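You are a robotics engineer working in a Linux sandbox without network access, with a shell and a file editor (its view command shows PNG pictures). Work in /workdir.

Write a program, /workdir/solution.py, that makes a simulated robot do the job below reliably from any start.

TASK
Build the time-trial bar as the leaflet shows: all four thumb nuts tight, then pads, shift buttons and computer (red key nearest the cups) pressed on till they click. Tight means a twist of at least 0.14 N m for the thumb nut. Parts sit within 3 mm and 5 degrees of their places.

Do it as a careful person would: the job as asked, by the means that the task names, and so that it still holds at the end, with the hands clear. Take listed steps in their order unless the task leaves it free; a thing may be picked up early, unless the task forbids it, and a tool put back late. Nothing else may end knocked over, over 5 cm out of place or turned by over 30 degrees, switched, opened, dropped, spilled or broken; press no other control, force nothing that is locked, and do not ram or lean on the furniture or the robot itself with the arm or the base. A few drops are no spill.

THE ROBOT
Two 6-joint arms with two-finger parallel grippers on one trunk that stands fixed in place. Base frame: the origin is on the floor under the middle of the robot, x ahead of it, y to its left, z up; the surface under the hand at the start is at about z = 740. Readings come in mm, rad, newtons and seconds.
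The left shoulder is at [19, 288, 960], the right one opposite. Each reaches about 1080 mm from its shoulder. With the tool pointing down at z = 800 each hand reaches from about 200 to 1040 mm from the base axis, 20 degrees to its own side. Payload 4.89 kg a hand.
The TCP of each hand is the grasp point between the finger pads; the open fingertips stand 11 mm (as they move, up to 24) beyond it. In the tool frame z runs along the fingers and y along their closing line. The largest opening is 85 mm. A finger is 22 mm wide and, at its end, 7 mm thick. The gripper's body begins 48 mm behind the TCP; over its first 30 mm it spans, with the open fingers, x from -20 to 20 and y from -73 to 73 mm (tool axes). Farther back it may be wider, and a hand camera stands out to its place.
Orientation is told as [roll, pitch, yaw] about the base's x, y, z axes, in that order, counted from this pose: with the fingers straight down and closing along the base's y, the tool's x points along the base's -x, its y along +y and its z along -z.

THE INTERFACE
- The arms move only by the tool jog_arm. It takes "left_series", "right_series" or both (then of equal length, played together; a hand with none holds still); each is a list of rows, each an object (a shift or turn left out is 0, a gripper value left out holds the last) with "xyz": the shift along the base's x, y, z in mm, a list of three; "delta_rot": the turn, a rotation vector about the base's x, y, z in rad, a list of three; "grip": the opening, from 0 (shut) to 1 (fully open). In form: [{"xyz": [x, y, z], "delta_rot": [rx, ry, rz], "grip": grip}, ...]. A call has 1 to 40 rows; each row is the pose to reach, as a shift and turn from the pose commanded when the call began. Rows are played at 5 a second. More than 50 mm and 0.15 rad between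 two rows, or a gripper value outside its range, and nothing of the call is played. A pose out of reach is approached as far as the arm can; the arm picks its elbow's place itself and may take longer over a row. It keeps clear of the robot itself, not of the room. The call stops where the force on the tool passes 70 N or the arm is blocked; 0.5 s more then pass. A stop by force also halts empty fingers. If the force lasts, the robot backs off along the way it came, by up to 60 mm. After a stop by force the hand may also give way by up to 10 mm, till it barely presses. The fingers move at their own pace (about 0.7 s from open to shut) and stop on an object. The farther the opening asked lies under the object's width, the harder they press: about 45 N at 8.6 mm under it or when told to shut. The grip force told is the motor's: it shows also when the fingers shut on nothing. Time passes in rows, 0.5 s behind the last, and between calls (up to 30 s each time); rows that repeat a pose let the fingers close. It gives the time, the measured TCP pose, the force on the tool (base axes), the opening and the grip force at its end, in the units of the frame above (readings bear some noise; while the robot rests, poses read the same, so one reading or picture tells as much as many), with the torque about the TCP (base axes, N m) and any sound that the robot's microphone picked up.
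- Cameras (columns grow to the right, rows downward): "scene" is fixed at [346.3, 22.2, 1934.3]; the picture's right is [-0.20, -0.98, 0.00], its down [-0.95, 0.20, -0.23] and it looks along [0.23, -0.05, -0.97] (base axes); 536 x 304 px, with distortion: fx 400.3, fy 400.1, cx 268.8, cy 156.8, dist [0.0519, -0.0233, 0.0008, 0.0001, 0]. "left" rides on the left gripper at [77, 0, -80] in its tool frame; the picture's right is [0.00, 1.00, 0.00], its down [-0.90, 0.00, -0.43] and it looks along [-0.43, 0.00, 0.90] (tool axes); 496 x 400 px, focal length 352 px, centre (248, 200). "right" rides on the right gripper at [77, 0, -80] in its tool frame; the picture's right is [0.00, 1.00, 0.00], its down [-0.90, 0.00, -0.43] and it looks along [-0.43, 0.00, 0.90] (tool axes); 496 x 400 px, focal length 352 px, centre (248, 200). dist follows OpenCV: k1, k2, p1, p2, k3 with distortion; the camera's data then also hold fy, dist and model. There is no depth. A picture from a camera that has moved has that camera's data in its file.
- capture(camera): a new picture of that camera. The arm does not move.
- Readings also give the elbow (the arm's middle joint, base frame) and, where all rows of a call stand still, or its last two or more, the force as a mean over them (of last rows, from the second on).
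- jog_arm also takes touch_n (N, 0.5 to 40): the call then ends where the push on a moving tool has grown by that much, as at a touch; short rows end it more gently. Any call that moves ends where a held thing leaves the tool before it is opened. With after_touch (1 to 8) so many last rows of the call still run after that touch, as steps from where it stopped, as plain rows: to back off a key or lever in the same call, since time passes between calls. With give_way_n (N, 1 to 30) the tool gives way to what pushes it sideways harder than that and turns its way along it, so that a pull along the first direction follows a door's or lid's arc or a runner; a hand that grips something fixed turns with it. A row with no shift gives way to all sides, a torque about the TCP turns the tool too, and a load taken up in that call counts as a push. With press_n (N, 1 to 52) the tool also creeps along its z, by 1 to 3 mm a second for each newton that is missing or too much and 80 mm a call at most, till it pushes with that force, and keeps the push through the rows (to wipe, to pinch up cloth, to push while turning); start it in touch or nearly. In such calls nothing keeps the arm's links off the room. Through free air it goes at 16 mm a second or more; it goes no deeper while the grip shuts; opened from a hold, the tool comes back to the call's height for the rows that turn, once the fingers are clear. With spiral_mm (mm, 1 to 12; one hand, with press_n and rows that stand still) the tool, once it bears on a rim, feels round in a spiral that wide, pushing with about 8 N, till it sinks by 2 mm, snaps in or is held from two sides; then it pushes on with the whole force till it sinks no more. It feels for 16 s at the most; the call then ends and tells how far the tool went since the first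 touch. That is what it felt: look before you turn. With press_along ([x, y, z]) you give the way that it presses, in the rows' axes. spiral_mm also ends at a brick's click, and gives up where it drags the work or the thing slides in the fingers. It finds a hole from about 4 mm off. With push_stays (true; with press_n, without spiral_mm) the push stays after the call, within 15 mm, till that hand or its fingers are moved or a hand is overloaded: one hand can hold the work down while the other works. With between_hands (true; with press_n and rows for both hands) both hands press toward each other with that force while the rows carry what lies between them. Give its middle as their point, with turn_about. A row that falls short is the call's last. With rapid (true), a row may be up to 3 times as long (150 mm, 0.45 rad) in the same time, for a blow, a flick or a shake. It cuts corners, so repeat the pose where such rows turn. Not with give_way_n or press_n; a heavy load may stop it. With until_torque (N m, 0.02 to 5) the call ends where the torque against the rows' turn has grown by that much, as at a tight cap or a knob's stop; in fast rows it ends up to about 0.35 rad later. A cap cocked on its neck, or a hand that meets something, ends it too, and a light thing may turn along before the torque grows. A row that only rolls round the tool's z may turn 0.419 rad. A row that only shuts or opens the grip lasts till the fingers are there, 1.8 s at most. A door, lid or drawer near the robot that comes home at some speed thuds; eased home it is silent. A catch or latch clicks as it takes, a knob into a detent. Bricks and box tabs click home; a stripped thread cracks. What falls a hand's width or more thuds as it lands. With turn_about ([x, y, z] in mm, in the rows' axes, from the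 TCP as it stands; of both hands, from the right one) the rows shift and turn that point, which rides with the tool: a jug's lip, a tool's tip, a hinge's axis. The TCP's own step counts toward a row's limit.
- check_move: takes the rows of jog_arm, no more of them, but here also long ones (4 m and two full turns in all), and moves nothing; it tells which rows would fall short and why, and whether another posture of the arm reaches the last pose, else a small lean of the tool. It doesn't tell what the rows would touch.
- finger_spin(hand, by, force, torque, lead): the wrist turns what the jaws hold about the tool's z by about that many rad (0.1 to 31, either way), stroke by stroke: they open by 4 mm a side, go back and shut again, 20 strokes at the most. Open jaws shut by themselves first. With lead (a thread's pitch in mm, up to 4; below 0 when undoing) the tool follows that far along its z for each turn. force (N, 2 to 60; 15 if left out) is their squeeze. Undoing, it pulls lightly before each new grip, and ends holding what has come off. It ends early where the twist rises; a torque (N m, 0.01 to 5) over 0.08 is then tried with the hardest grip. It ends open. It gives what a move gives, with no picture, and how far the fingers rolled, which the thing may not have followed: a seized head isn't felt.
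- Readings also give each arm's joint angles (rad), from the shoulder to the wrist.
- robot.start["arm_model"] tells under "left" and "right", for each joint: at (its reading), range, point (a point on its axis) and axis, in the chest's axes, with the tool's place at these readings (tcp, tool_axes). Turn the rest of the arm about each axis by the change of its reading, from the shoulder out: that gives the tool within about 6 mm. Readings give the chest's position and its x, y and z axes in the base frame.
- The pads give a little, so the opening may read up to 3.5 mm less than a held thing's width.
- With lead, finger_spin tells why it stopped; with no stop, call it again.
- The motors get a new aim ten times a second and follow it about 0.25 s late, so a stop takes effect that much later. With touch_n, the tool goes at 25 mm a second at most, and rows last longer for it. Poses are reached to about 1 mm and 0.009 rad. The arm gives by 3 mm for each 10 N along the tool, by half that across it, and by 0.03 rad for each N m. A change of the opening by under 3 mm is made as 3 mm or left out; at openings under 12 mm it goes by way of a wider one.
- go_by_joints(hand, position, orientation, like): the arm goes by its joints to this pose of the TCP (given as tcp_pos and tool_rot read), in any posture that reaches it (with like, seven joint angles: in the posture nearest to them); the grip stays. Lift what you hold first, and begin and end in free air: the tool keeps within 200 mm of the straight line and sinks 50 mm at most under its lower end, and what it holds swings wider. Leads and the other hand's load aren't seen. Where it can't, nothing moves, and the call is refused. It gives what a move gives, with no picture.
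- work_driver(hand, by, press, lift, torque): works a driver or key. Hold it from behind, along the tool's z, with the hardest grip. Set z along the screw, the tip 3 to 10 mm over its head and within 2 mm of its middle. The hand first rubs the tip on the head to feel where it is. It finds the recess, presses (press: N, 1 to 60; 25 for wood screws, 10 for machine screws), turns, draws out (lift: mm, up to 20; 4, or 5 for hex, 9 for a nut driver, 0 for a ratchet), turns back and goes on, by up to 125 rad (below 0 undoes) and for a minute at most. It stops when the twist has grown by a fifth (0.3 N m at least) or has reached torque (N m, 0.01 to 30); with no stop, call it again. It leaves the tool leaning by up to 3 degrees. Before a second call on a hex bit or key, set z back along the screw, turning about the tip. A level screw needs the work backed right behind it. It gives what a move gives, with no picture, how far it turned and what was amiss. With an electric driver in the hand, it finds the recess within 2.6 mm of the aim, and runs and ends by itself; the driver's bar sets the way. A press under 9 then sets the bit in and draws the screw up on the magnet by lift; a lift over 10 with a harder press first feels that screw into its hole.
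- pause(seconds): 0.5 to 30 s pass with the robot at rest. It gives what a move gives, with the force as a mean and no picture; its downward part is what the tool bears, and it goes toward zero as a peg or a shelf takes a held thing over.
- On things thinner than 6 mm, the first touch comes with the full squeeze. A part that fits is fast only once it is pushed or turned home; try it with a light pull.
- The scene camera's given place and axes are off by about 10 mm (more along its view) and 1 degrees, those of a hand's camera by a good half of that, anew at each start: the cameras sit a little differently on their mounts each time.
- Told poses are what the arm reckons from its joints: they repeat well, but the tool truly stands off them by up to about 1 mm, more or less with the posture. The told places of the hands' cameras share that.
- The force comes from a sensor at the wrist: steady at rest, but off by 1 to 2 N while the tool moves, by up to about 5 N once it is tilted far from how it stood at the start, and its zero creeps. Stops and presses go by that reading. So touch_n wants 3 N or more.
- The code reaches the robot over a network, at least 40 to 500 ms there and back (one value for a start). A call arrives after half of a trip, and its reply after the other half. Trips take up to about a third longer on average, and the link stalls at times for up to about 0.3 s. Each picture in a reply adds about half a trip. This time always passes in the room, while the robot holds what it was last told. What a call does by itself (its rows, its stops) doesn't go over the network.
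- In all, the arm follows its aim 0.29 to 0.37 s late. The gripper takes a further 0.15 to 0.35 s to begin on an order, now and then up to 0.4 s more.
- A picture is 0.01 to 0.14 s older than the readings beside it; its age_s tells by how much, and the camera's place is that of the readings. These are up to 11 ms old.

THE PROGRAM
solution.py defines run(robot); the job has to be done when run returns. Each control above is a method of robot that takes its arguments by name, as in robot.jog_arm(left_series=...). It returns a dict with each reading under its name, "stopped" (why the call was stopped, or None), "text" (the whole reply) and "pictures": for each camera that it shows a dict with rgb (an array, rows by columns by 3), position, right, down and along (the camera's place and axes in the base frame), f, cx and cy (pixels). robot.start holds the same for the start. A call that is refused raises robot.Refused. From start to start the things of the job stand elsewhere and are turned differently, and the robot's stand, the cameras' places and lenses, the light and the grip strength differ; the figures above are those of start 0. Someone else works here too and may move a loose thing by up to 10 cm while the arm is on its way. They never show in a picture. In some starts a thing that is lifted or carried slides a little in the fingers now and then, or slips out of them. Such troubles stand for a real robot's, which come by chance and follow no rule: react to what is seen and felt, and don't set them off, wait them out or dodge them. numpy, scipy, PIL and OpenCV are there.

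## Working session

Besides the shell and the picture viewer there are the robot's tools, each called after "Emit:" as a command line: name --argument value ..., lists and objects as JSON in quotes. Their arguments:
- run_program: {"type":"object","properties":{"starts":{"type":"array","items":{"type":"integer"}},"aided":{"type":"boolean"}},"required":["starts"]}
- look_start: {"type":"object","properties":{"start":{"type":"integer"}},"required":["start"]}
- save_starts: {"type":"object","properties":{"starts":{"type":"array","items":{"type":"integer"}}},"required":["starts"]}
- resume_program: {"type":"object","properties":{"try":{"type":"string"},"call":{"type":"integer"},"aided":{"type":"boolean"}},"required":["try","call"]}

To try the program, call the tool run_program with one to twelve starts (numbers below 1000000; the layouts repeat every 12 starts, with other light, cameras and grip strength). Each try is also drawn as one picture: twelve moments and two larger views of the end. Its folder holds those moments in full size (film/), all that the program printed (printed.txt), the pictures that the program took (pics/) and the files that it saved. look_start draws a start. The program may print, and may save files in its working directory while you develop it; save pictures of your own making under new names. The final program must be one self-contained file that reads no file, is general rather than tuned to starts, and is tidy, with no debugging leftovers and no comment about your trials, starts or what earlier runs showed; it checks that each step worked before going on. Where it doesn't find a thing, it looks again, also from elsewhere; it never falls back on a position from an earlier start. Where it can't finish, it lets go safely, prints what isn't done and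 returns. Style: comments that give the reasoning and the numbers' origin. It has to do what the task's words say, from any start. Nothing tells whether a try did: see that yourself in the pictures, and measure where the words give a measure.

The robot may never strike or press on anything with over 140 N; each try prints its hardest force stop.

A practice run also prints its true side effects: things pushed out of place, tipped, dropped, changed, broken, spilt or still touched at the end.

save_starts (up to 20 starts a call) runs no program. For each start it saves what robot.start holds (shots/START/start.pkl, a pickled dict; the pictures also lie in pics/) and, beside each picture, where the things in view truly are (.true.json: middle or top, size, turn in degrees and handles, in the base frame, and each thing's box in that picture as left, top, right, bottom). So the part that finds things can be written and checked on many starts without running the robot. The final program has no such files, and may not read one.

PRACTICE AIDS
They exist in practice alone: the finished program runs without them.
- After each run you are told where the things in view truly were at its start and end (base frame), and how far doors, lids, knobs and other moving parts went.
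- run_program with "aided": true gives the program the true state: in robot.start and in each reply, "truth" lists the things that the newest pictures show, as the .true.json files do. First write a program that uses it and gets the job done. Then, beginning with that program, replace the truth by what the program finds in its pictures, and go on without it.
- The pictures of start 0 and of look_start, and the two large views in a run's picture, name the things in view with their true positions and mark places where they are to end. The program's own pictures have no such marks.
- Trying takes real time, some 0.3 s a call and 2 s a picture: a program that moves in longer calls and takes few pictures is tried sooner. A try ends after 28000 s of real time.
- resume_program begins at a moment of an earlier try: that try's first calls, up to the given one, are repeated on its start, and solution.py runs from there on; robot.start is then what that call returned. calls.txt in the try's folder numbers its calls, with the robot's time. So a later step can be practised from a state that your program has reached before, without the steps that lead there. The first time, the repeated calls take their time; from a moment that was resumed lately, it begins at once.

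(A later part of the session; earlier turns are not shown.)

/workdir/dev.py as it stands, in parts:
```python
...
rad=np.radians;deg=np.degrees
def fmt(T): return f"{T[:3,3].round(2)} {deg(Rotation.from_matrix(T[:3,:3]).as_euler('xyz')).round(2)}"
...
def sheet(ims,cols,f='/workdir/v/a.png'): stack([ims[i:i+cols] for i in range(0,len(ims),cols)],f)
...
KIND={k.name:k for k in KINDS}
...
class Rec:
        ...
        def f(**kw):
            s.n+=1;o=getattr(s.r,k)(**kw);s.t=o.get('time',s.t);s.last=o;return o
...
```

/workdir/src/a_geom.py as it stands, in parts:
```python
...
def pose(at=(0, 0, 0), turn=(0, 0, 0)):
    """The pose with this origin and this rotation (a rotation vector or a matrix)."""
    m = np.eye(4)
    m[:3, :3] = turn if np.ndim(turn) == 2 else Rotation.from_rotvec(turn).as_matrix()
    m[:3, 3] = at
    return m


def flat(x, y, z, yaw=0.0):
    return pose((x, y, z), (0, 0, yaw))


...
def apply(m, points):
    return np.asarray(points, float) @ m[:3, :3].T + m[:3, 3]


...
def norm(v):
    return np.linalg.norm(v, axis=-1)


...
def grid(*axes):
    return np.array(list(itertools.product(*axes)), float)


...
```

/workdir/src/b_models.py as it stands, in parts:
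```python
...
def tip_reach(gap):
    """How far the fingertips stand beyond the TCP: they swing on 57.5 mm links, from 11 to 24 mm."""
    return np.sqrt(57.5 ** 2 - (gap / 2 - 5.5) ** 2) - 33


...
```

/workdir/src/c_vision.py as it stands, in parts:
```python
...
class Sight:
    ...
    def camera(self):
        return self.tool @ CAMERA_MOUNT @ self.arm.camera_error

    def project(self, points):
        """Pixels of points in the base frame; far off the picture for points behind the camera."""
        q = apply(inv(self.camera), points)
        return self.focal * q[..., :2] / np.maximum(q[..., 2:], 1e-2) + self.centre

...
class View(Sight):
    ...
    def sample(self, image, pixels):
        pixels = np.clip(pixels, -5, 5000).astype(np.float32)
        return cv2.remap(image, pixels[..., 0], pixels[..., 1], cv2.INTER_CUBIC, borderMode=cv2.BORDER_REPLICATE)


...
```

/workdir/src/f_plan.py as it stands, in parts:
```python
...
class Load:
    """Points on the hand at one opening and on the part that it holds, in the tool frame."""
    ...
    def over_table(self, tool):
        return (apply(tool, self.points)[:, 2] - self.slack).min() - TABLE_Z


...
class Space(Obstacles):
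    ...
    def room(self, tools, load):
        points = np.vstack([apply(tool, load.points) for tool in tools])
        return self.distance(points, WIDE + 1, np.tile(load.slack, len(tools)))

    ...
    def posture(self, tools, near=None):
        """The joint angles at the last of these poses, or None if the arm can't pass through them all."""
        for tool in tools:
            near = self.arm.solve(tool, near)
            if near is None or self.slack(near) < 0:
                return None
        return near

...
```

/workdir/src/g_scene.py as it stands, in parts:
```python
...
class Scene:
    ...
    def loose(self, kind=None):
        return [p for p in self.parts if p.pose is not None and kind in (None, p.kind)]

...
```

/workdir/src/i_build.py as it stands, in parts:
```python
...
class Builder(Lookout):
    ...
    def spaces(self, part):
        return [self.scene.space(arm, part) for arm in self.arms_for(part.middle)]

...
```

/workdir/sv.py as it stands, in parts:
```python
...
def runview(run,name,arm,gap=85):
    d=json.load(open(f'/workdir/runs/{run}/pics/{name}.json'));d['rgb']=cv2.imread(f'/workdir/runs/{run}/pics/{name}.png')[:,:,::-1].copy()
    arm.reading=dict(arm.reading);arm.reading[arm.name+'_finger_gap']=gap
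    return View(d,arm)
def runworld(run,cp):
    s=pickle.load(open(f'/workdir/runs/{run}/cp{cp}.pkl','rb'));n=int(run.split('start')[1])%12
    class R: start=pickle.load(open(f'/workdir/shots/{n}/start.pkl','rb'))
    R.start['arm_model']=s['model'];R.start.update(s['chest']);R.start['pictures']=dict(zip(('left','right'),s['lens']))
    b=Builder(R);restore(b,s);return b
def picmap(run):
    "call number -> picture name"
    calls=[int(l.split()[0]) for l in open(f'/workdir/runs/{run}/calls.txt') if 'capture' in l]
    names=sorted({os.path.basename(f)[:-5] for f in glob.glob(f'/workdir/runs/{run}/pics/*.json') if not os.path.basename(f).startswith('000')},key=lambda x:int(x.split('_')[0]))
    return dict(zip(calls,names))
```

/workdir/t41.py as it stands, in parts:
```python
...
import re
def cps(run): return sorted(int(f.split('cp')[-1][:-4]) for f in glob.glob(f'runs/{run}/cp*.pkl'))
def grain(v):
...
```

View /workdir/v/a.png

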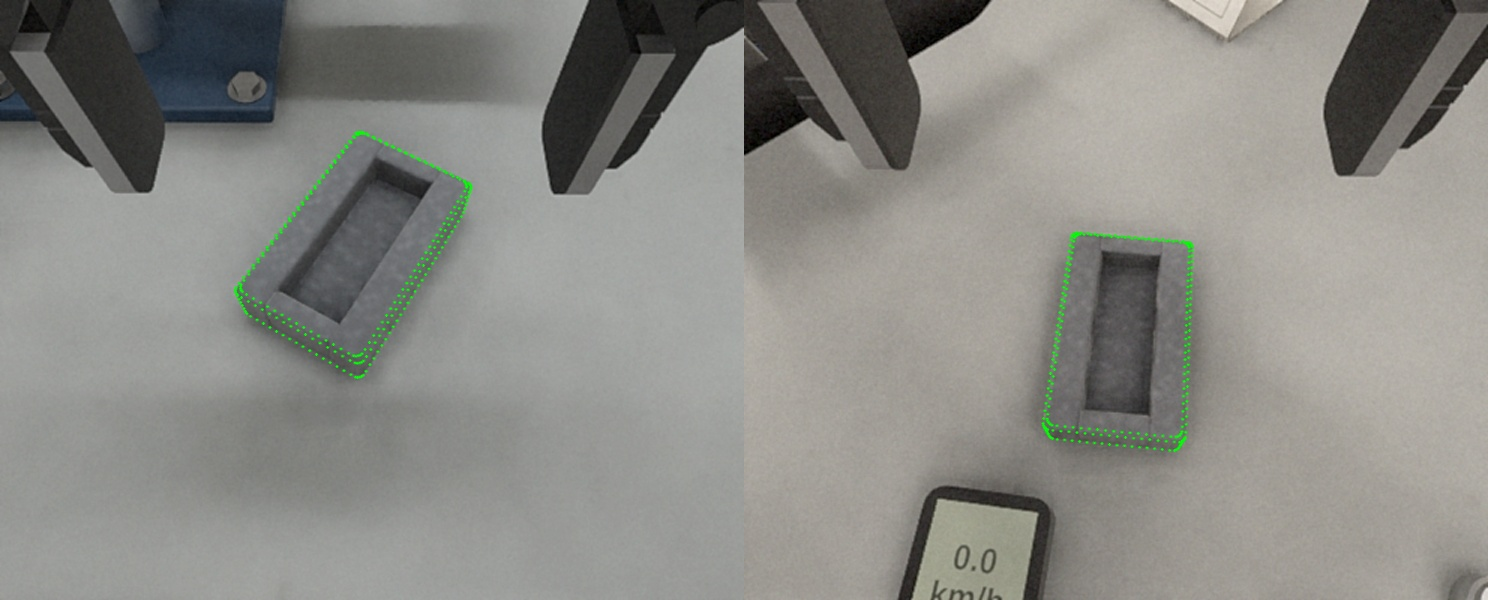

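```bash
cd /workdir && grep -n "STEP pad" -A45 runs/034_start72/log.txt | cut -c1-200 | head -90; ls runs/034_start72 | grep -E "k0[78]" | tail -30
```

```text
309:[805 1781s] STEP pad [  0.  55. 134.]
310-[805 1781s]   rss 360
311-[809 1787s]   detour 5
312-[815 1813s]   inspect pad 0.96 [-0.35  0.2   1.2 ] [ 0.04 -0.03  0.31]
313-[815 1813s]   take pad left hold[0.0, 0.0, 15.0] tilt 0.03 room 7.53 1
314-[822 1822s]   gripped 54.00 45.2 [-0.1  0.1  0.3] [ 0.08 -0.68 -0.09] [-0.18 -0.09  0.24]
315-[826 1828s]   held 0.98 [-0.34  0.1   0.2 ] [-0.26  0.2   0.78]
316-[826 1828s]   line up [-0.98  0.08 18.8 ] [-0.18 -0.12  1.03] stand [ 0.32  0.13 -0.03] [ 0.02  0.15 -0.03]
317-[832 1833s]   held 0.95 [-0.36  0.4   0.1 ] [-0.82  0.03 -0.01]
318-[832 1833s]   line up [-0.24  0.72  0.33] [-0.64 -0.24 -0.89] stand [ 0.17  0.22 -0.17] [0.01 0.1  0.  ]
319-[834 1834s]   held 0.94 [-0.27  0.38 -0.02] [-0.09 -0.19  0.31]
320-[834 1834s]   line up [-0.06  0.01 -0.61] [ 0.82 -0.14  0.14] stand [ 0.4   0.31 -0.11] [ 0.    0.14 -0.02]
321-[835 1838s]   lowered 1.79 [-0.9 -0.4  1. ] 
322-[836 1840s]   press 12 135.38 [-5.8  1.7 13.4] 
323-[837 1841s]   press 20 135.28 [-4.4  2.1 19.1] 
324-[838 1843s]   press 28 134.28 [-11.5   5.2  28.4] snap
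325-[838 1843s]   let go [-0.61  0.    0.39] [ 0.42 -0.39  0.23]
326-[845 1850s]   seated 0.88 [-1.9   0.18  1.35] [ 0.56 -3.47  0.24]
327:[845 1850s] STEP pad [  0. -55. 134.]
328-[845 1850s]   rss 360
329-[853 1861s]   inspect pad 0.98 [-0.27  0.14 -0.4 ] [-0.01  0.05  0.03]
330-[853 1861s]   take pad right hold[0.0, 0.0, 15.0] tilt 0.06 room 7.53 1
331-[860 1871s]   gripped 54.00 45.2 [-0.5  0.9  1.4] [0.09 0.45 0.17] [ 0.03  0.34 -0.14]
332-[862 1875s] INJECT pad 5 16
333-[862 1875s]   TROUBLE injected drop [ 541.24 -169.42  950.03] [-179.89    0.    163.9 ] 66.00 [-1.1  0.8 -0.2]
334-[863 1877s]   DROPPED pad [-108.35 -134.56  209.7 ] [179.85   0.04 163.93]
335-[872 1885s]   fallen pad 1.00 [ 526.06 -147.13  740.51] [ -1.     0.65 149.66]
336-[878 1904s]   confirm pad 0.97 [ 525.78 -146.99  740.62] [ -1.54   0.75 149.62]
337-[881 1919s]   inspect pad 0.91 [ 0.24 -0.38 -0.01] [0.08 0.06 0.24]
338-[881 1919s]   take pad right hold[0.0, 0.0, 15.0] tilt 1.45 room 7.53 1
339-[888 1929s]   gripped 54.00 45.3 [-0.3  0.1  1.2] [ 0.47 -0.23 -0.71] [-0.15  0.18  0.19]
340-[892 1934s]   held 1.00 [-0.55  0.16 -0.02] [ 1.04 -0.34  0.4 ]
341-[892 1934s]   line up [-0.68 -0.06 19.26] [ 1.12 -0.3   0.48] stand [-0.23 -0.32  0.01] [ 0.02 -0.11  0.07]
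342-[898 1939s]   held 0.97 [-0.58  0.2   0.01] [ 0.97 -0.81  0.52]
343-[898 1939s]   line up [ 0.46 -0.06  0.25] [ 0.03 -0.37 -0.03] stand [-0.38 -0.12 -0.03] [ 0.04 -0.12  0.05]
344-[902 1943s]   held 0.96 [-0.54  0.13 -0.02] [ 0.93 -0.64  0.54]
345-[902 1943s]   line up [0.28 0.24 0.4 ] [ 0.16  0.13 -0.1 ] stand [-0.43  0.16 -0.04] [ 0.03 -0.11  0.04]
346-[903 1945s]   lowered 12.80 [-1.2  0.7 -0.1] 
347-[904 1947s]   press 12 146.76 [-1.3  0.4 10.6] 
348-[905 1949s]   press 20 146.67 [-0.7 -0.6 18.3] 
349-[906 1950s]   press 28 146.37 [-2.5 -1.4 24.8] 
350-[907 1952s]   press 36 145.98 [-5.3 -2.7 36.6] 
351-[908 1954s]   press 44 145.48 [-7.  -2.8 42.9] 
352-[909 1956s]   press 52 140.18 [-7.3 -3.1 48.1] 
353-[915 1962s]   held 0.40 [-0.82  1.65 -0.04] [ 0.17 -0.03 -0.45]
354-[915 1962s]   SLID 0.99 [ 0.1   0.25 -6.45] [ 0.48  1.27 -0.24]
355-[915 1962s]   line up [ 0.68  0.13 10.09] [-0.5  -0.42 -0.33] stand [-0.39 -0.23 -0.17] [ 0.01 -0.12  0.08]
356-[921 1967s]   held 0.99 [ 0.   -0.05  0.08] [ 0.22 -0.01  0.29]
357-[921 1967s]   line up [ 0.58  0.53 -1.2 ] [ 0.42 -0.18  0.19] stand [-0.48 -0.11 -0.02] [ 0.05 -0.15  0.05]
358-[927 1973s]   held 0.98 [ 0.14 -0.02 -0.01] [-0.09 -0.13  0.13]
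359-[927 1973s]   line up [ 0.84  0.32 -1.09] [-0.16 -0.29 -0.3 ] stand [-0.33  0.13 -0.11] [ 0.04 -0.16  0.06]
360-[933 1978s]   held 0.98 [0.02 0.   0.06] [0.25 0.   0.18]
361-[933 1978s]   line up [ 0.68  0.13 -1.06] [ 0.49 -0.08 -0.15] stand [-0.27  0.03 -0.23] [ 0.01 -0.13  0.06]
362-[939 1986s]   lowered 12.94 [-1.6  0.9  0.9] 
363-[940 1988s]   press 12 146.51 [-6.5 -0.1 14. ] 
364-[941 1989s]   press 20 146.41 [-2.3  0.4 15.9] 
365-[942 1991s]   press 28 146.21 [-3.1 -0.9 26.7] 
366-[943 1993s]   press 36 146.01 [-6.3 -2.  35.2] 
367-[944 1995s]   press 44 145.81 [-7.4 -2.7 41.7] 
368-[945 1997s]   press 52 145.42 [-9.8 -3.4 51. ] 
369-[951 2002s]   held 0.98 [-0.21 -0.02  0.36] [-0.14  0.25 -0.21]
370-[951 2002s]   line up [1.76 0.55 4.42] [-0.38 -0.04 -0.6 ] stand [-0.42 -0.17 -0.07] [ 0.02 -0.13  0.05]
371-[957 2008s]   held 0.96 [-0.15 -0.02  0.43] [-0.27  0.18 -0.15]
372-[957 2008s]   line up [ 0.18  0.28 -0.78] [-0.24  0.09 -0.17] stand [-0.32 -0.03 -0.06] [ 0.02 -0.14  0.06]
k0707_inspect.jpg
k0718_lineup.jpg
k0722_lineup.jpg
k0726_lineup.jpg
k0734_seated.jpg
k0740_inspect.jpg
k0768_confirm.jpg
k0771_inspect.jpg
k0782_lineup.jpg
k0788_lineup.jpg
k0794_lineup.jpg
k0797_lineup.jpg
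k0805_seated.jpg
k0815_inspect.jpg
k0826_lineup.jpg
k0832_lineup.jpg
k0834_lineup.jpg
k0845_seated.jpg
k0853_inspect.jpg
k0878_confirm.jpg
k0881_inspect.jpg
k0892_lineup.jpg
k0898_lineup.jpg
```

```bash
cd /workdir && cat > t70.py <<'E'
from sv import *
for run,call,cp,xyz,eul in (('034_start72',878,845,(525.78,-146.99,740.62),149.62),):
    b=runworld(run,cp);pm=picmap(run)
    ks=sorted(pm);i=ks.index(call)
    T=flat(*xyz,rad(eul))
    ims=[]
    for k in ks[i-1:i+2]:
        arm=b.arms[0 if 'left' in pm[k] else 1];v=runview(run,pm[k],arm)
        X,Y=np.meshgrid(np.arange(-50,50,.125),np.arange(-35,35,.125));P=apply(T,np.dstack([X,Y,np.full_like(X,20)]))
        im=v.sample(v.rgb,v.project(P))[:,:,::-1].copy();im=np.clip(im*1.6,0,255).astype(np.uint8)
        for x in range(-50,50,5): cv2.line(im,(int((x+50)*8),0),(int((x+50)*8),20 if x%10 else 40),(0,255,0),1)
        for y in range(-35,35,5): cv2.line(im,(0,int((y+35)*8)),(20 if y%10 else 40,int((y+35)*8)),(0,255,0),1)
        ims.append(im)
    sheet(ims,2)
E
python3 t70.py; grep -n "STEP" runs/034_start80/log.txt | head; sed -n '/STEP red riser \[  0. -55/,$p' runs/034_start80/log.txt | cut -c1-170 | head -60
```

```text
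23:[104 148s] STEP red riser [ 0. 55. 80.]
40:[146 226s] STEP red riser [  0. -55.  80.]
[146 226s] STEP red riser [  0. -55.  80.]
[146 226s]   rss 362
[154 241s]   inspect red riser -0.00 [-7.58  2.53 -0.45] [ 0.   -0.    3.37]
[154 241s]   found red riser 0.52 [ 655.4  -223.27  740.17] [ 0.11  0.01 80.73]
[154 241s]   MOVED red riser 0.79 [-13.11  30.22  -0.28] [0.24 0.05 3.46]
[156 245s] set aside red riser [ 655.37 -223.26  740.17] [ 0.21  0.02 80.73] 8 False
[156 245s] set aside red riser [ 655.37 -223.26  740.17] [ 0.21  0.02 80.73] 8 False
[156 245s] drag red riser [ 655.37 -223.26  740.17] [ 0.21  0.02 80.73] right [ 653.64 -224.29  789.71] [180.  20.  30.] [38.97 22.5  -0.  ]
[159 265s]   inspect red riser 0.05 [ 0.67  1.66 -0.04] [0.01 0.02 2.73]
[159 265s]   found red riser 0.55 [ 624.65 -229.74  739.56] [ 0.02 -0.05 83.31]
[159 265s]   MOVED red riser 1.00 [-11.32  29.25  -0.69] [-0.18 -0.11  2.55]
[161 268s] set aside red riser [ 624.68 -229.72  739.6 ] [ 0.03 -0.1  83.28] 11 False
[161 268s] set aside red riser [ 624.68 -229.72  739.6 ] [ 0.03 -0.1  83.28] 11 False
[161 268s] drag red riser [ 624.68 -229.72  739.6 ] [ 0.03 -0.1  83.28] None
[161 268s] set aside extension [ 611.33 -347.78  739.86] [-0.02 -0.06  6.91] 14 True
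[164 278s]   inspect extension 0.82 [-0.62  0.25  0.52] [ 0.02 -0.08  0.01]
[164 278s]   take extension right hold[172.0, 0.0, 70.0] tilt 0.09 room 7.60 1
[171 289s]   gripped 23.00 49.7 [0.7 0.4 0.6] [ 0.15  0.48 -0.26] [-0.22  0.08 -0.01]
[176 297s]   set down [ 600.67 -350.18  741.43] [-0.11  0.34  0.11]
[179 302s] set aside red riser [ 624.68 -229.72  739.6 ] [ 0.03 -0.1  83.28] 8 False
[179 302s] set aside red riser [ 624.68 -229.72  739.6 ] [ 0.03 -0.1  83.28] 8 False
[179 302s] drag red riser [ 624.68 -229.72  739.6 ] [ 0.03 -0.1  83.28] None
[179 302s] set aside extension [ 600.67 -350.18  740.  ] [0.   0.   0.11] 14 True
[183 310s]   inspect extension 0.96 [ 0.73 -0.48  0.59] [-0.01  0.09  0.23]
[183 310s]   take extension right hold[38.0, 0.0, 6.0] tilt 0.09 room 6.79 1
[190 320s]   gripped 28.20 50.0 [ 0.4  0.2 -0.1] [-0.02  0.07 -0.25] [-0.24 -0.2   0.23]
[195 332s]   set down [ 543.09 -318.83  740.53] [ -0.11   0.   -90.13]
[198 338s] set aside red riser [ 624.68 -229.72  739.6 ] [ 0.03 -0.1  83.28] 8 False
[198 338s] set aside red riser [ 624.68 -229.72  739.6 ] [ 0.03 -0.1  83.28] 8 False
[198 338s] drag red riser [ 624.68 -229.72  739.6 ] [ 0.03 -0.1  83.28] None
[198 338s] set aside extension [ 543.09 -318.83  740.  ] [  0.     0.   -90.13] 14 True
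[202 349s]   inspect extension 0.99 [-0.85  0.07 -0.37] [ 0.01 -0.02  0.18]
[202 349s]   take extension right hold[38.0, 0.0, 6.0] tilt 0.03 room 7.62 1
[209 359s]   gripped 28.20 49.9 [-0.5  0.3  0.3] [-0.23 -0.01 -0.53] [-0.01 -0.08 -0.13]
[214 369s]   set down [ 542.78 -318.44  739.69] [  0.     0.06 -89.82]
[217 374s] set aside red riser [ 624.68 -229.72  739.6 ] [ 0.03 -0.1  83.28] 8 False
[217 374s] set aside red riser [ 624.68 -229.72  739.6 ] [ 0.03 -0.1  83.28] 8 False
[217 374s] drag red riser [ 624.68 -229.72  739.6 ] [ 0.03 -0.1  83.28] None
[217 374s] set aside extension [ 542.78 -318.44  740.  ] [  0.     0.   -89.82] 14 True
[221 386s]   inspect extension 1.00 [-0.18 -0.28  0.46] [ 0.01  0.08 -0.33]
[221 386s]   take extension right hold[38.0, 0.0, 6.0] tilt 0.08 room 7.62 1
[228 396s]   gripped 28.20 49.9 [-0.6 -0.1  0.6] [ 0.21 -0.03  0.17] [0.18 0.03 0.15]
[233 405s]   set down [ 543.13 -318.34  740.78] [  0.23   0.11 -89.78]
[236 410s] set aside red riser [ 624.68 -229.72  739.6 ] [ 0.03 -0.1  83.28] 8 False
[236 410s] set aside red riser [ 624.68 -229.72  739.6 ] [ 0.03 -0.1  83.28] 8 False
[236 410s] drag red riser [ 624.68 -229.72  739.6 ] [ 0.03 -0.1  83.28] None
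[236 410s] set aside extension [ 543.13 -318.34  740.  ] [  0.     0.   -89.78] 14 True
[240 418s]   inspect extension 1.00 [0.09 0.23 0.35] [0.   0.08 0.12]
[240 418s]   take extension right hold[38.0, 0.0, 6.0] tilt 0.08 room 7.62 1
[247 428s]   gripped 28.20 49.3 [-0.5 -0.8 -0.6] [ 0.65 -0.33 -0.04] [0.   0.03 0.23]
[252 438s]   set down [ 542.88 -317.97  740.3 ] [  0.    0.  -89.9]
[255 444s] set aside red riser [ 624.68 -229.72  739.6 ] [ 0.03 -0.1  83.28] 8 False
[255 444s] set aside red riser [ 624.68 -229.72  739.6 ] [ 0.03 -0.1  83.28] 8 False
[255 444s] drag red riser [ 624.68 -229.72  739.6 ] [ 0.03 -0.1  83.28] None
[255 444s] set aside extension [ 542.88 -317.97  740.  ] [  0.    0.  -89.9] 14 True
[259 451s]   inspect extension 0.98 [ 0.01 -0.17  0.46] [0.01 0.09 0.22]
[259 451s]   take extension right hold[38.0, 0.0, 6.0] tilt 0.09 room 7.62 1
[266 462s]   gripped 28.20 50.0 [-0.1 -0.7  0.1] [ 0.01  0.26 -0.05] [ 0.01 -0.2  -0.07]
[271 472s]   set down [ 543.05 -318.22  740.41] [  0.11  -0.   -90.18]
[274 477s] set aside red riser [ 624.68 -229.72  739.6 ] [ 0.03 -0.1  83.28] 8 False
```

View /workdir/v/a.png

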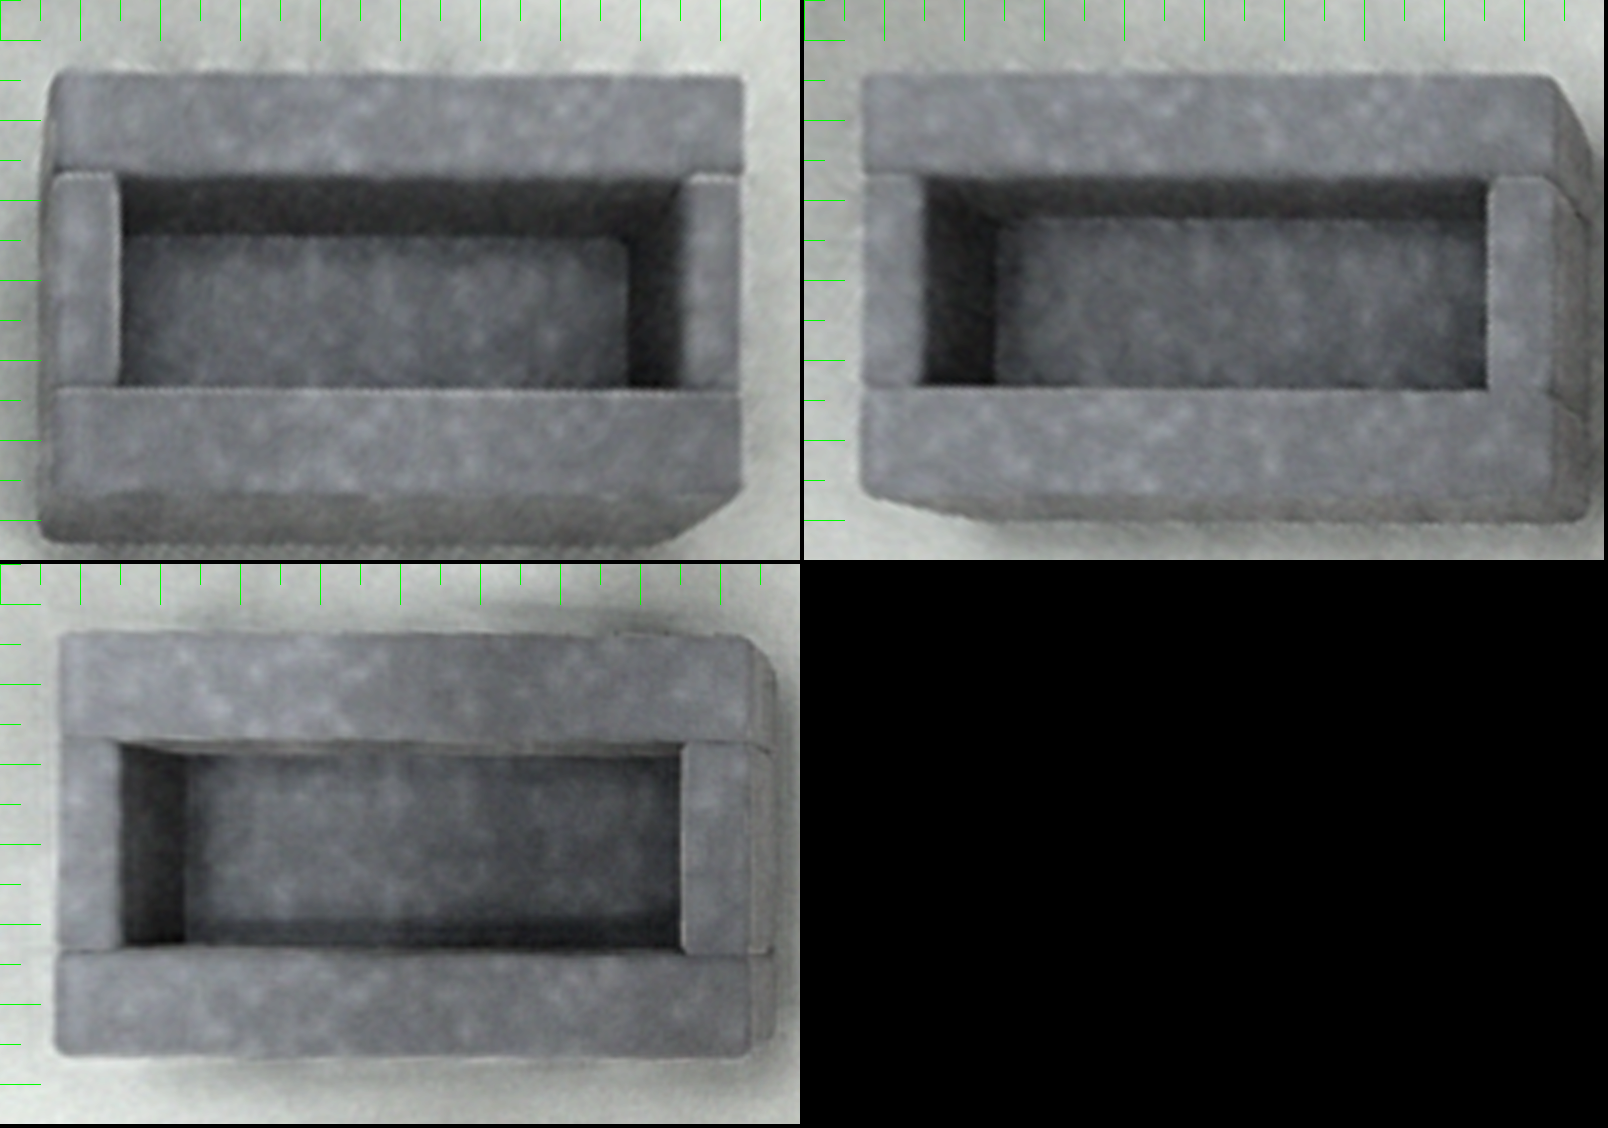

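```bash
cd /workdir && cp -r src src_bak_034 && cat > t71.py <<'E'
from sv import *
import dev
b=runworld('034_start80',146)
for p in b.scene.loose(): print(p.kind.name,fmt(p.pose))
p=b.scene.loose(KIND['red riser'])[0];p.pose=flat(624.7,-229.7,740,rad(83.3));print(fmt(b.arms[0].stand))
kind,where=p.kind,p.pose;spaces=b.spaces(p)
hand=Load(0)
for dx in (-30,-15,0,15,30):
  for dy in (-8,0,8):
    top=apply(where,(dx,dy,20));n=[]
    for pitch, yaw in np.radians(grid((0, 20, -20, 35, -35, 45, -45, 52, -52, 60,-60), range(0, 360, 10))):
        axes = Rotation.from_euler("yz", (-pitch, yaw)).as_matrix() @ DOWN
        tool = pose(top - axes @ (11 * np.sign(pitch), 0, tip_reach(0)), axes)
        if spaces[0].room([tool], hand) > 3 and hand.over_table(tool) > 2:
            n.append((round(deg(pitch)),round(deg(yaw)),[s.posture([tool]) is not None for s in spaces]))
    print(dx,dy,top,len(n),sum(any(k[2]) for k in n),n[:4])
E
python3 t71.py
```

```text
red riser [ 687.74 -217.13  740.48] [-0.03 -0.04 77.27]
silver riser [618.53 238.38 740.03] [ -0.01  -0.01 178.43]
silver riser [ 855.28 -475.23  740.11] [  0.    -0.01 164.23]
bridge [698.78 -24.08 739.79] [0.19 0.29 3.5 ]
extension [ 611.33 -347.78  739.86] [-0.02 -0.06  6.91]
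extension [520.17 463.28 739.98] [ -0.07  -0.06 -14.62]
cup [422.77 179.83 740.21] [-0.04 -0.03 95.56]
cup [ 393.98 -389.51  740.2 ] [  0.02   0.01 168.23]
thumb nut [558.95  21.05 740.2 ] [ 0.01 -0.01 -2.23]
thumb nut [646.16 146.64 739.98] [-0.01 -0.   -2.25]
thumb nut [ 397.57 -279.66  740.36] [ 0.   0.  -4.9]
pad [ 659.24 -423.37  739.64] [ 0.01  0.03 -1.95]
pad [803.84 359.63 739.68] [-0.    0.09 66.62]
shift button [512.63  20.95 740.56] [ 0.01 -0.    3.72]
shift button [675.81 307.9  740.01] [-0.    0.01  7.84]
computer [ 725.79 -497.5   740.1 ] [   0.04    0.05 -167.67]
[599.63 -85.1  740.09] [ 0.02 -0.09  0.04]
-30 -8 [ 629.15 -260.43  760.  ] 0 0 []
-30 0 [ 621.2 -259.5  760. ] 0 0 []
-30 8 [ 613.25 -258.56  760.  ] 0 0 []
-15 -8 [ 630.9  -245.53  760.  ] 0 0 []
-15 0 [ 622.95 -244.6   760.  ] 0 0 []
-15 8 [ 615.   -243.66  760.  ] 0 0 []
0 -8 [ 632.65 -230.63  760.  ] 0 0 []
0 0 [ 624.7 -229.7  760. ] 0 0 []
0 8 [ 616.75 -228.77  760.  ] 0 0 []
15 -8 [ 634.4  -215.74  760.  ] 4 2 [(35, 200, [False, False]), (-35, 20, [True, False]), (60, 210, [False, False]), (-60, 30, [True, False])]
15 0 [ 626.45 -214.8   760.  ] 6 3 [(45, 200, [False, False]), (-45, 20, [True, False]), (52, 200, [False, False]), (-52, 20, [True, False])]
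15 8 [ 618.5  -213.87  760.  ] 2 1 [(60, 200, [False, False]), (-60, 20, [True, False])]
30 -8 [ 636.15 -200.84  760.  ] 16 8 [(35, 180, [False, False]), (35, 190, [False, False]), (-35, 0, [True, False]), (-35, 10, [True, False])]
30 0 [ 628.2 -199.9  760. ] 8 4 [(45, 190, [False, False]), (-45, 10, [True, False]), (52, 190, [False, False]), (-52, 10, [True, False])]
30 8 [ 620.25 -198.97  760.  ] 2 1 [(60, 190, [False, False]), (-60, 10, [True, False])]
```

```bash
cd /workdir && sed -n '373,420p' runs/034_start72/log.txt | cut -c1-170; echo ======; grep -n "INJECT shift" -A60 runs/034_start73/log.txt | cut -c1-170 | head -150
```

```text
[958 2010s]   lowered 12.22 [-0.9  0.5  1.1] 
[959 2012s]   press 12 146.06 [-7.  -0.8 14.4] 
[960 2014s]   press 20 146.06 [-5.9 -1.1 20.8] 
[961 2016s]   press 28 145.87 [-4.1 -0.6 27.8] 
[962 2017s]   press 36 145.77 [-6.9 -0.6 35.5] 
[963 2019s]   press 44 145.67 [-8.1 -1.6 43.9] 
[964 2021s]   press 52 139.57 [-7.  -0.2 46.5] 
[969 2027s]   TROUBLE the pad doesn't go home on its seat [648.09 -90.75 921.87] [179.83   0.11 179.89] 54.00 [-1.1  1.2 -0.2]
[976 2038s]   set down [502.13 -80.53 735.43] [  0.04  -0.22 179.99]
[981 2042s]   inspect pad 0.97 [0.45 0.03 0.44] [0.   0.05 0.02]
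[981 2042s]   take pad right hold[0.0, 0.0, 15.0] tilt 0.05 room 7.53 1
[988 2052s]   gripped 54.00 45.7 [-0.2  0.   0.3] [-0.24  0.5   0.06] [ 0.34 -0.07 -0.05]
[992 2057s]   held 1.00 [ 0.14 -0.4   0.17] [0.12 0.11 0.01]
[992 2057s]   line up [ 0.25 -0.91 19.59] [-0.09  0.35  0.06] stand [-0.21 -0.06 -0.18] [ 0.01 -0.11  0.04]
[994 2058s]   held 0.97 [ 0.33 -0.14  0.2 ] [-0.28 -0.06  0.42]
[994 2058s]   line up [0.35 0.67 0.28] [-0.41  0.    0.31] stand [-0.48 -0.24 -0.  ] [ 0.03 -0.13  0.08]
[997 2060s]   held 0.97 [ 0.28 -0.15  0.14] [-0.22 -0.01  0.38]
[997 2060s]   line up [ 0.22  0.02 -0.52] [ 0.26  0.18 -0.07] stand [-0.36 -0.21  0.03] [ 0.04 -0.11  0.04]
[998 2063s]   lowered 12.48 [-1.6  0.5  1.3] 
[999 2064s]   press 12 146.51 [-2.  -0.3 10.2] 
[1000 2066s]   press 20 146.41 [-7.8 -1.7 21.6] 
[1001 2068s]   press 28 146.31 [-9.4 -2.3 28.2] 
[1002 2070s]   press 36 146.21 [-9.2 -3.3 35.6] 
[1003 2072s]   press 44 146.31 [-10.9  -4.1  43.4] 
[1004 2074s]   press 52 140.71 [-8.8 -3.8 48.7] 
[1010 2079s]   held 0.57 [-0.45  1.47 -0.1 ] [-0.34 -0.94  0.27]
[1010 2079s]   SLID 0.97 [ 1.38  0.15 -6.91] [-0.34  1.39 -0.46]
[1010 2079s]   line up [ 2.86 -0.44 10.41] [-0.05 -1.29  0.03] stand [-0.49  0.1  -0.19] [ 0.01 -0.15  0.08]
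[1016 2085s]   held 0.84 [ 0.26 -0.13  0.18] [-0.16 -0.61 -0.23]
[1016 2085s]   line up [ 0.86  0.22 -0.55] [-0.01 -0.86 -0.23] stand [-0.3  -0.25 -0.21] [ 0.01 -0.12  0.04]
[1022 2090s]   held 0.85 [ 0.23 -0.15  0.26] [ 0.09 -0.26 -0.14]
[1022 2090s]   line up [ 0.67  0.25 -1.37] [ 0.14  0.23 -0.17] stand [-0.32 -0.17  0.04] [ 0.03 -0.14  0.1 ]
[1028 2096s]   held 0.84 [ 0.28 -0.19  0.23] [-0.12 -0.45 -0.13]
[1028 2096s]   line up [ 0.95  0.1  -0.96] [-0.17 -0.34 -0.15] stand [-0.34 -0.1   0.07] [ 0.03 -0.16  0.06]
[1032 2101s]   lowered 14.23 [-1.1  0.2 -0.6] 
[1033 2118s]   felt 14.15 [-4.7  3.2  8. ] None 
[1036 2120s]   held 0.86 [ 0.23 -0.16  0.18] [-0.13 -0.57 -0.26]
[1036 2120s]   line up [-2.44  0.6   3.44] [-0.09 -0.37 -0.19] stand [-0.23 -0.29  0.02] [ 0.03 -0.16  0.02]
[1042 2126s]   held 0.85 [ 0.23 -0.21  0.17] [-0.09 -0.49 -0.23]
[1042 2126s]   line up [ 0.2   0.07 -0.18] [ 0.09  0.23 -0.09] stand [-0.44 -0.16  0.03] [ 0.04 -0.09  0.04]
[1043 2128s]   lowered 14.42 [-1.5  0.3  0.8] 
[1044 2145s]   felt 14.43 [-1.6  5.6  7.5] None 
[1046 2147s]   TROUBLE the pad doesn't go home on its seat [653.16 -90.89 920.45] [-179.37    1.95  179.66] 54.00 [-0.9  0.6 -1. ]
[1053 2158s]   set down [502.51 -79.76 742.93] [   0.1     0.12 -179.96]
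[1058 2162s]   inspect pad 0.91 [-0.42 -0.07 -0.19] [ 0.02  0.07 -0.27]
[1058 2162s]   take pad right hold[0.0, 0.0, 15.0] tilt 0.07 room 7.53 1
[1065 2171s]   gripped 54.00 45.5 [-1.5 -0.9  3.6] [-0.68  0.61 -0.56] [-0.13  0.07  0.17]
[1069 2176s]   held 0.99 [-0.34 -0.23  0.34] [-0.25  0.67  0.06]
======
446:[1237 2550s] INJECT shift button 12 18
447-[1237 2550s]   TROUBLE injected drop [ 821.28   19.78 1009.58] [-179.71   11.69 -179.89] 35.70 [ 0.8  0.4 -1.3]
448-[1238 2552s]   DROPPED shift button [170.68  55.25 269.72] [-179.74   11.75 -179.79]
449-[1245 2560s]   fallen shift button 0.04 [765.61 184.51 751.5 ] [ 31.3   90.   -65.14]
450-[1248 2571s]   detour 4
451-[1252 2585s]   fallen shift button 0.82 [764.52 184.74 763.18] [ 180.     -0.01 -124.96]
452-[1258 2610s]   confirm shift button 0.56 [764.48 185.13 763.31] [-179.98    0.02    7.75]
453-[1264 2630s]   inspect shift button 0.00 [-0.61 -0.21 -0.05] [-0.    0.    0.27]
454-[1267 2634s]   inspect shift button 0.00 [-0.56 -0.9  -0.15] [ 0.  -0.   1.2]
455-[1338 2720s]   detour 5
456-[1349 2747s]   found shift button 0.23 [483.49  62.32 738.58] [ 0.   -0.01 10.13]
457-[1352 2751s]   confirm shift button 0.59 [482.53  61.98 740.07] [ 0.01 -0.02 -5.69]
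458-[1355 2754s]   inspect shift button 0.62 [ 0.73  0.85 -0.02] [ -0.     0.   -16.64]
459-[1355 2754s]   found shift button 0.27 [483.15  62.46 740.04] [ 0.   -0.01 -5.94]
460-[1358 2758s]   inspect shift button 0.55 [ 1.07  0.94 -0.74] [  0.01   0.   -14.95]
461-[1358 2758s]   found shift button 0.21 [483.66  62.96 739.29] [  0.    -0.01 -12.97]
462-[1358 2758s]   take shift button left hold[0, 0, 15] tilt 12.00 room 7.50 1
463-[1365 2770s]   gripped 22.90 54.6 [-0.1  0.2  0. ] [ 0.02 -0.24  0.26] [-0.13 -0.04  0.03]
464:[1367 2775s] INJECT shift button 8 14
465-[1367 2775s]   TROUBLE injected drop [753.22  28.3  985.61] [179.77  11.69 175.65] 35.70 [ 1.1  0.4 -1.2]
466-[1368 2776s]   DROPPED shift button [102.33  63.87 245.79] [179.74  11.86 175.68]
467-[1375 2784s]   fallen shift button 0.00 [600.72 102.54 762.04] [ 179.99   -0.01 -175.99]
468-[1381 2800s]   fallen shift button 0.00 [600.72 102.54 762.04] [ 179.99   -0.01 -175.99]
469-[1436 2866s]   detour 5
470-[1446 2886s]   fallen shift button 0.90 [594.93 115.19 751.47] [ 20.56  89.98 -44.09]
471-[1452 2924s]   confirm shift button 0.93 [595.06 115.72 752.04] [  9.22  89.98 -55.88]
472-[1452 2924s] set aside shift button [595.06 115.72 752.04] [  9.22  89.98 -55.88] 3 False
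473-[1452 2924s] set aside shift button [595.06 115.72 752.04] [  9.22  89.98 -55.88] 3 False
474-[1452 2924s] drag shift button [595.06 115.72 752.04] [  9.22  89.98 -55.88] left [601.73 105.74 793.08] [180.  20. 180.] [-45.  -0.  -0.]
475-[1455 2950s]   inspect shift button 1.00 [0.31 0.12 0.25] [ 0.36 -0.01 -0.  ]
476-[1463 2966s]   dragged [ 4.71 -0.03 12.1 ] [-0.17  0.    0.16] [-0.4 -0.2  1.9] None
477-[1466 2972s] set aside shift button [764.48 185.13 763.31] [-179.98    0.02    7.75] 3 True
478-[1470 2986s]   inspect shift button 0.51 [ 0.82 -0.17  0.01] [ 0.02 -0.01 -5.18]
479-[1473 2991s]   inspect shift button 0.44 [ 0.78 -0.04  0.12] [  0.02   0.01 -43.4 ]
480-[1481 2999s]   fallen shift button 0.82 [765.05 183.95 764.79] [ 175.91    3.45 -123.25]
481-[1487 3024s]   confirm shift button 0.57 [764.72 185.01 763.4 ] [179.99  -0.01   0.45]
482-[1487 3024s] set aside shift button [764.72 185.01 763.4 ] [179.99  -0.01   0.45] 3 True
483-[1490 3048s]   inspect shift button 0.46 [0.38 0.57 1.01] [ -0.01   0.03 -34.29]
484-[1493 3052s]   inspect shift button 0.42 [-0.14 -0.19  1.08] [-0.   -0.02 15.02]
485-[1501 3059s]   fallen shift button 0.76 [764.52 184.52 762.31] [180.     0.02  77.27]
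486-[1507 3084s]   confirm NOT shift button 0.54 [764.52 184.52 751.31]
487-[1513 3101s]   fallen shift button 0.96 [581.67 114.95 746.4 ] [ -47.74   53.9  -140.66]
488-[1519 3132s]   confirm shift button 0.78 [579.97 104.4  760.68] [-175.57   18.22  167.5 ]
489-[1519 3132s] set aside shift button [579.97 104.4  760.68] [-175.57   18.22  167.5 ] 3 False
490-[1519 3132s] set aside shift button [550.27 115.54 751.73] [  3.09  89.97 -62.38] 3 False
491-[1519 3132s] drag shift button [579.97 104.4  760.68] [-175.57   18.22  167.5 ] right [583.14 102.82 789.  ] [180.   0. -10.] [-0. 25. -0.]
492-[1524 3168s]   inspect shift button 0.53 [-1.17  0.25 -3.03] [ 5.47  0.49 16.26]
493-[1527 3173s]   inspect shift button 0.55 [-0.84 -0.46 -3.01] [ 3.5   0.5  10.44]
494-[1527 3173s]   found shift button 0.25 [583.11 102.82 739.72] [ 0.01  0.01 11.15]
495-[1535 3190s]   dragged [ 0.19 -0.85  2.53] [ 0.06  0.   -0.28] [-0.5  1.2  4.3] None
496-[1538 3195s] set aside shift button [579.78 129.2  763.83] [-175.56   18.21  156.49] 3 True
497-[1543 3213s]   inspect shift button 0.32 [-1.3  -1.23  0.48] [10.41 -0.45 31.15]
498-[1543 3213s]   found shift button 0.60 [581.9  120.48 740.65] [-0.01  0.01 13.46]
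499-[1543 3213s]   MOVED shift button 1.00 [ 2.15 -5.35 24.25] [-177.47  -18.57 -174.78]
500-[1548 3225s]   inspect shift button 0.96 [-0.02 -0.26 -0.55] [ 0.02 -0.01 -4.54]
501-[1548 3225s]   take shift button left hold[0, 0, 15] tilt 24.03 room 7.50 1
502-[1555 3234s]   gripped 22.90 54.6 [-0.1  0.4  0.2] [ 0.3   0.08 -0.43] [-0.05  0.25 -0.11]
503-[1559 3240s]   held 0.90 [ 0.2  -0.17 -0.13] [ 0.13 -0.05  0.  ]
504-[1559 3240s]   line up [-0.    0.92 18.81] [ 0.3  -0.34 -0.08] stand [ 0. -0.  0.] [ 0.  0. -0.]
505-[1562 3242s]   held 0.75 [ 0.05 -0.42 -0.09] [-0.01  0.16 -0.01]
506-[1562 3242s]   line up [ 0.39 -0.79  0.43] [-0.18  0.03  0.15] stand [ 0. -0.  0.] [ 0.  0. -0.]
507-[1568 3249s]   held 0.72 [-0.01  0.06 -0.08] [-0.03  0.15 -0.01]
508-[1568 3249s]   line up [-0.08 -0.31 -0.59] [-0.1   0.32  0.17] stand [ 0. -0.  0.] [ 0.  0. -0.]
509-[1569 3252s]   lowered 6.71 [-2.   1.1 -1.1] 
510-[1570 3269s]   felt 1.92 [-14.8   9.1   5.2] None 
511-[1571 3271s]   press 12 198.83 [-17.3   8.3  11.6] 
512-[1572 3273s]   press 20 198.45 [-17.7   8.7  19.4] 
513-[1573 3275s]   press 28 198.28 [-18.3   7.6  27. ] 
514-[1574 3277s]   press 36 197.41 [-18.1   7.6  35.9] snap
515-[1574 3277s]   let go [ 1.3  -0.93  0.41] [ 0.97 -0.53  0.36]
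516-[1581 3285s]   seated 0.94 [ 0.12 -1.66  0.41] [ 0.01 -0.2  -0.03]
517-[1581 3285s] STEP shift button [172. -55. 197.]
518-[1581 3285s]   rss 360
519-[1581 3285s] set aside shift button [550.27 115.54 751.73] [  3.09  89.97 -62.38] 3 True
520-[1585 3298s]   inspect shift button 0.00 [ 0.22  2.68 -0.81] [ 5.21 -0.   -0.  ]
521-[1588 3302s]   inspect shift button 0.00 [ 0.14  2.7  -0.71] [ 4.44 -0.   -0.  ]
522-[1596 3311s]   fallen shift button 0.57 [757.22 187.08 746.53] [ 34.08 -26.96 -23.86]
523-[1602 3329s]   confirm NOT shift button 0.00 [750.94 183.12 754.65]
524-[1608 3356s]   fallen shift button 0.32 [759.36 204.34 753.69] [110.99  65.53  48.63]
```

```bash
cd /workdir && cat > t72.py <<'E'
from sv import *
run='034_start73';cps=sorted(int(f.split('cp')[-1][:-4]) for f in glob.glob(f'runs/{run}/cp*.pkl'));print(cps)
b=runworld(run,[c for c in cps if c<1237][-1]);pm=picmap(run);print(fmt(b.arms[0].stand))
ims=[]
for k in sorted(pm):
    if 1238<k<1268 or 1466<k<1508 or 1588<k<1609:
        arm=b.arms[0 if 'left' in pm[k] else 1];v=runview(run,pm[k],arm)
        u=v.project(np.array([764.5,185,751.]));
        if (u>0).all() and (u<v.size).all():
            r=22*v.focal/norm(v.camera[:3,3]-(764.5,185,751))
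            M=np.array([[r/80,0,u[0]-r],[0,r/80,u[1]-r]]);im=cv2.warpAffine(v.rgb[:,:,::-1].copy(),M,(160,160),flags=cv2.INTER_CUBIC|cv2.WARP_INVERSE_MAP)
            im=np.ascontiguousarray(im[::-1,::-1]);cv2.putText(im,str(k),(2,14),0,.5,(0,255,0));ims.append(im)
sheet(ims,8)
E
python3 t72.py; sed -n '524,560p' runs/034_start73/log.txt | cut -c1-170; grep -n "no free spot" -B14 runs/034_start7[27]/log.txt | cut -c1-200 | head -40
```

```text
[98, 140, 199, 264, 340, 395, 501, 651, 678, 708, 855, 933, 993, 1084, 1147, 1215, 1581]
[650.24 -35.31 739.96] [-0.03  0.06 -0.1 ]
[1608 3356s]   fallen shift button 0.32 [759.36 204.34 753.69] [110.99  65.53  48.63]
[1664 3442s]   detour 5
[1675 3470s]   fallen shift button 0.54 [ 756.97 -597.34  761.61] [-179.98    0.   -150.25]
[1683 3510s]   confirm NOT shift button 0.43 [ 756.97 -597.34  750.61]
[1703 3554s]   fallen shift button 0.19 [755.92 167.   744.45] [-36.94  53.76  15.62]
[1703 3554s]   TROUBLE no shift button is to be found [733.65  74.42 936.14] [-179.77    0.25    0.32] 84.80 [ 0.9  0.1 -1.4]
[1705 3586s]   TROUBLE no shift button is to be found [733.55  74.52 980.34] [-179.77    0.23    0.21] 84.80 [ 1.3  0.5 -2.2]
[1705 3586s]   TROUBLE no shift button is to be found [733.55  74.52 980.34] [-179.77    0.23    0.21] 84.80 [ 1.3  0.5 -2.2]
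[1705 3586s]   TROUBLE no shift button is to be found [733.55  74.52 980.34] [-179.77    0.23    0.21] 84.80 [ 1.3  0.5 -2.2]
[1705 3586s]   TROUBLE no shift button is to be found [733.55  74.52 980.34] [-179.77    0.23    0.21] 84.80 [ 1.3  0.5 -2.2]
[1705 3586s]   TROUBLE no shift button is to be found [733.55  74.52 980.34] [-179.77    0.23    0.21] 84.80 [ 1.3  0.5 -2.2]
[1705 3586s]   TROUBLE no shift button is to be found [733.55  74.52 980.34] [-179.77    0.23    0.21] 84.80 [ 1.3  0.5 -2.2]
[1705 3586s]   TROUBLE no shift button is to be found [733.55  74.52 980.34] [-179.77    0.23    0.21] 84.80 [ 1.3  0.5 -2.2]
[1705 3586s]   TROUBLE no shift button is to be found [733.55  74.52 980.34] [-179.77    0.23    0.21] 84.80 [ 1.3  0.5 -2.2]
[1705 3586s]   TROUBLE no shift button is to be found [733.55  74.52 980.34] [-179.77    0.23    0.21] 84.80 [ 1.3  0.5 -2.2]
[1705 3586s]   TROUBLE no shift button is to be found [733.55  74.52 980.34] [-179.77    0.23    0.21] 84.80 [ 1.3  0.5 -2.2]
[1705 3586s]   TROUBLE no shift button is to be found [733.55  74.52 980.34] [-179.77    0.23    0.21] 84.80 [ 1.3  0.5 -2.2]
[1705 3586s]   TROUBLE no shift button is to be found [733.55  74.52 980.34] [-179.77    0.23    0.21] 84.80 [ 1.3  0.5 -2.2]
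[1705 3586s]   TROUBLE no shift button is to be found [733.55  74.52 980.34] [-179.77    0.23    0.21] 84.80 [ 1.3  0.5 -2.2]
runs/034_start72/log.txt-436-[1098 2210s]   held 0.97 [-0.19  0.11 -0.17] [0.1  0.12 0.41]
runs/034_start72/log.txt-437-[1098 2210s]   line up [-0.05 -0.19  0.57] [-0.12  0.39  0.32] stand [-0.19 -0.2  -0.06] [ 0.04 -0.13  0.07]
runs/034_start72/log.txt-438-[1099 2212s]   lowered 13.27 [-1.7  1.   1.1] 
runs/034_start72/log.txt-439-[1100 2229s]   felt 12.98 [-4.4  3.2  7.6] None 
runs/034_start72/log.txt-440-[1101 2231s]   press 12 146.92 [-6.2  1.5 12.1] 
runs/034_start72/log.txt-441-[1102 2233s]   press 20 146.91 [ 1.4  2.3 16.2] 
runs/034_start72/log.txt-442-[1103 2235s]   press 28 146.80 [-5.9  0.1 28.9] 
runs/034_start72/log.txt-443-[1104 2237s]   press 36 146.70 [-5.8  0.9 36.7] 
runs/034_start72/log.txt-444-[1105 2239s]   press 44 146.49 [-6.4 -1.4 43.9] 
runs/034_start72/log.txt-445-[1106 2240s]   press 52 140.59 [-8.8 -1.4 46.8] 
runs/034_start72/log.txt-446-[1112 2246s]   held 0.45 [-0.47  1.5   0.03] [0.25 0.7  0.08]
runs/034_start72/log.txt-447-[1112 2246s]   SLID 0.89 [ 0.9  -0.43 -8.23] [ 0.13 -0.5   0.02]
runs/034_start72/log.txt-448-[1112 2246s]   line up [-1.9   1.2  12.24] [0.19 0.44 0.07] stand [-0.31 -0.26 -0.04] [ 0.03 -0.11  0.04]
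runs/034_start72/log.txt-449-[1112 2246s]   TROUBLE the pad has slid too far in the fingers [654.62 -91.36 921.73] [-179.55    0.02 -179.91] 54.00 [-1.1  0.7 -1.5]
runs/034_start72/log.txt:450:[1115 2249s]   TROUBLE there is no free spot for the pad [654.52 -91.46 978.33] [-179.6    -0.11 -179.83] 54.00 [-1.7  0.2 -0.9]
runs/034_start72/log.txt:451:[1116 2250s]   TROUBLE there is no free spot for the pad [654.52 -91.36 978.23] [-179.6    -0.11 -179.83] 54.00 [-1.9  0.2 -0.9]
runs/034_start72/log.txt:452:[1117 2251s]   TROUBLE there is no free spot for the pad [654.52 -91.36 978.23] [-179.6    -0.11 -179.83] 54.00 [-1.5  0.5 -0.8]
runs/034_start72/log.txt:453:[1118 2252s]   TROUBLE there is no free spot for the pad [654.52 -91.36 978.23] [-179.6    -0.11 -179.83] 54.00 [-1.9  0.1 -1. ]
runs/034_start72/log.txt:454:[1119 2253s]   TROUBLE there is no free spot for the pad [654.52 -91.36 978.23] [-179.6    -0.11 -179.83] 54.00 [-1.7 -0.1 -1. ]
runs/034_start72/log.txt:455:[1120 2254s]   TROUBLE there is no free spot for the pad [654.52 -91.36 978.23] [-179.6    -0.11 -179.83] 54.00 [-2.   0.7 -1. ]
runs/034_start72/log.txt:456:[1121 2255s]   TROUBLE there is no free spot for the pad [654.52 -91.36 978.23] [-179.6    -0.11 -179.83] 54.00 [-1.8  0.3 -1.2]
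runs/034_start72/log.txt:457:[1122 2256s]   TROUBLE there is no free spot for the pad [654.52 -91.36 978.23] [-179.6    -0.11 -179.83] 54.00 [-1.8  0.3 -1.2]
runs/034_start72/log.txt:458:[1123 2258s]   TROUBLE there is no free spot for the pad [654.52 -91.36 978.23] [-179.6    -0.11 -179.83] 54.00 [-1.7  0.2 -0.7]
runs/034_start72/log.txt:459:[1124 2259s]   TROUBLE there is no free spot for the pad [654.52 -91.36 978.23] [-179.6    -0.11 -179.83] 54.00 [-1.7  0.2 -1. ]
runs/034_start72/log.txt:460:[1125 2260s]   TROUBLE there is no free spot for the pad [654.52 -91.36 978.23] [-179.6    -0.11 -179.83] 54.00 [-1.9  0.4 -1. ]
```

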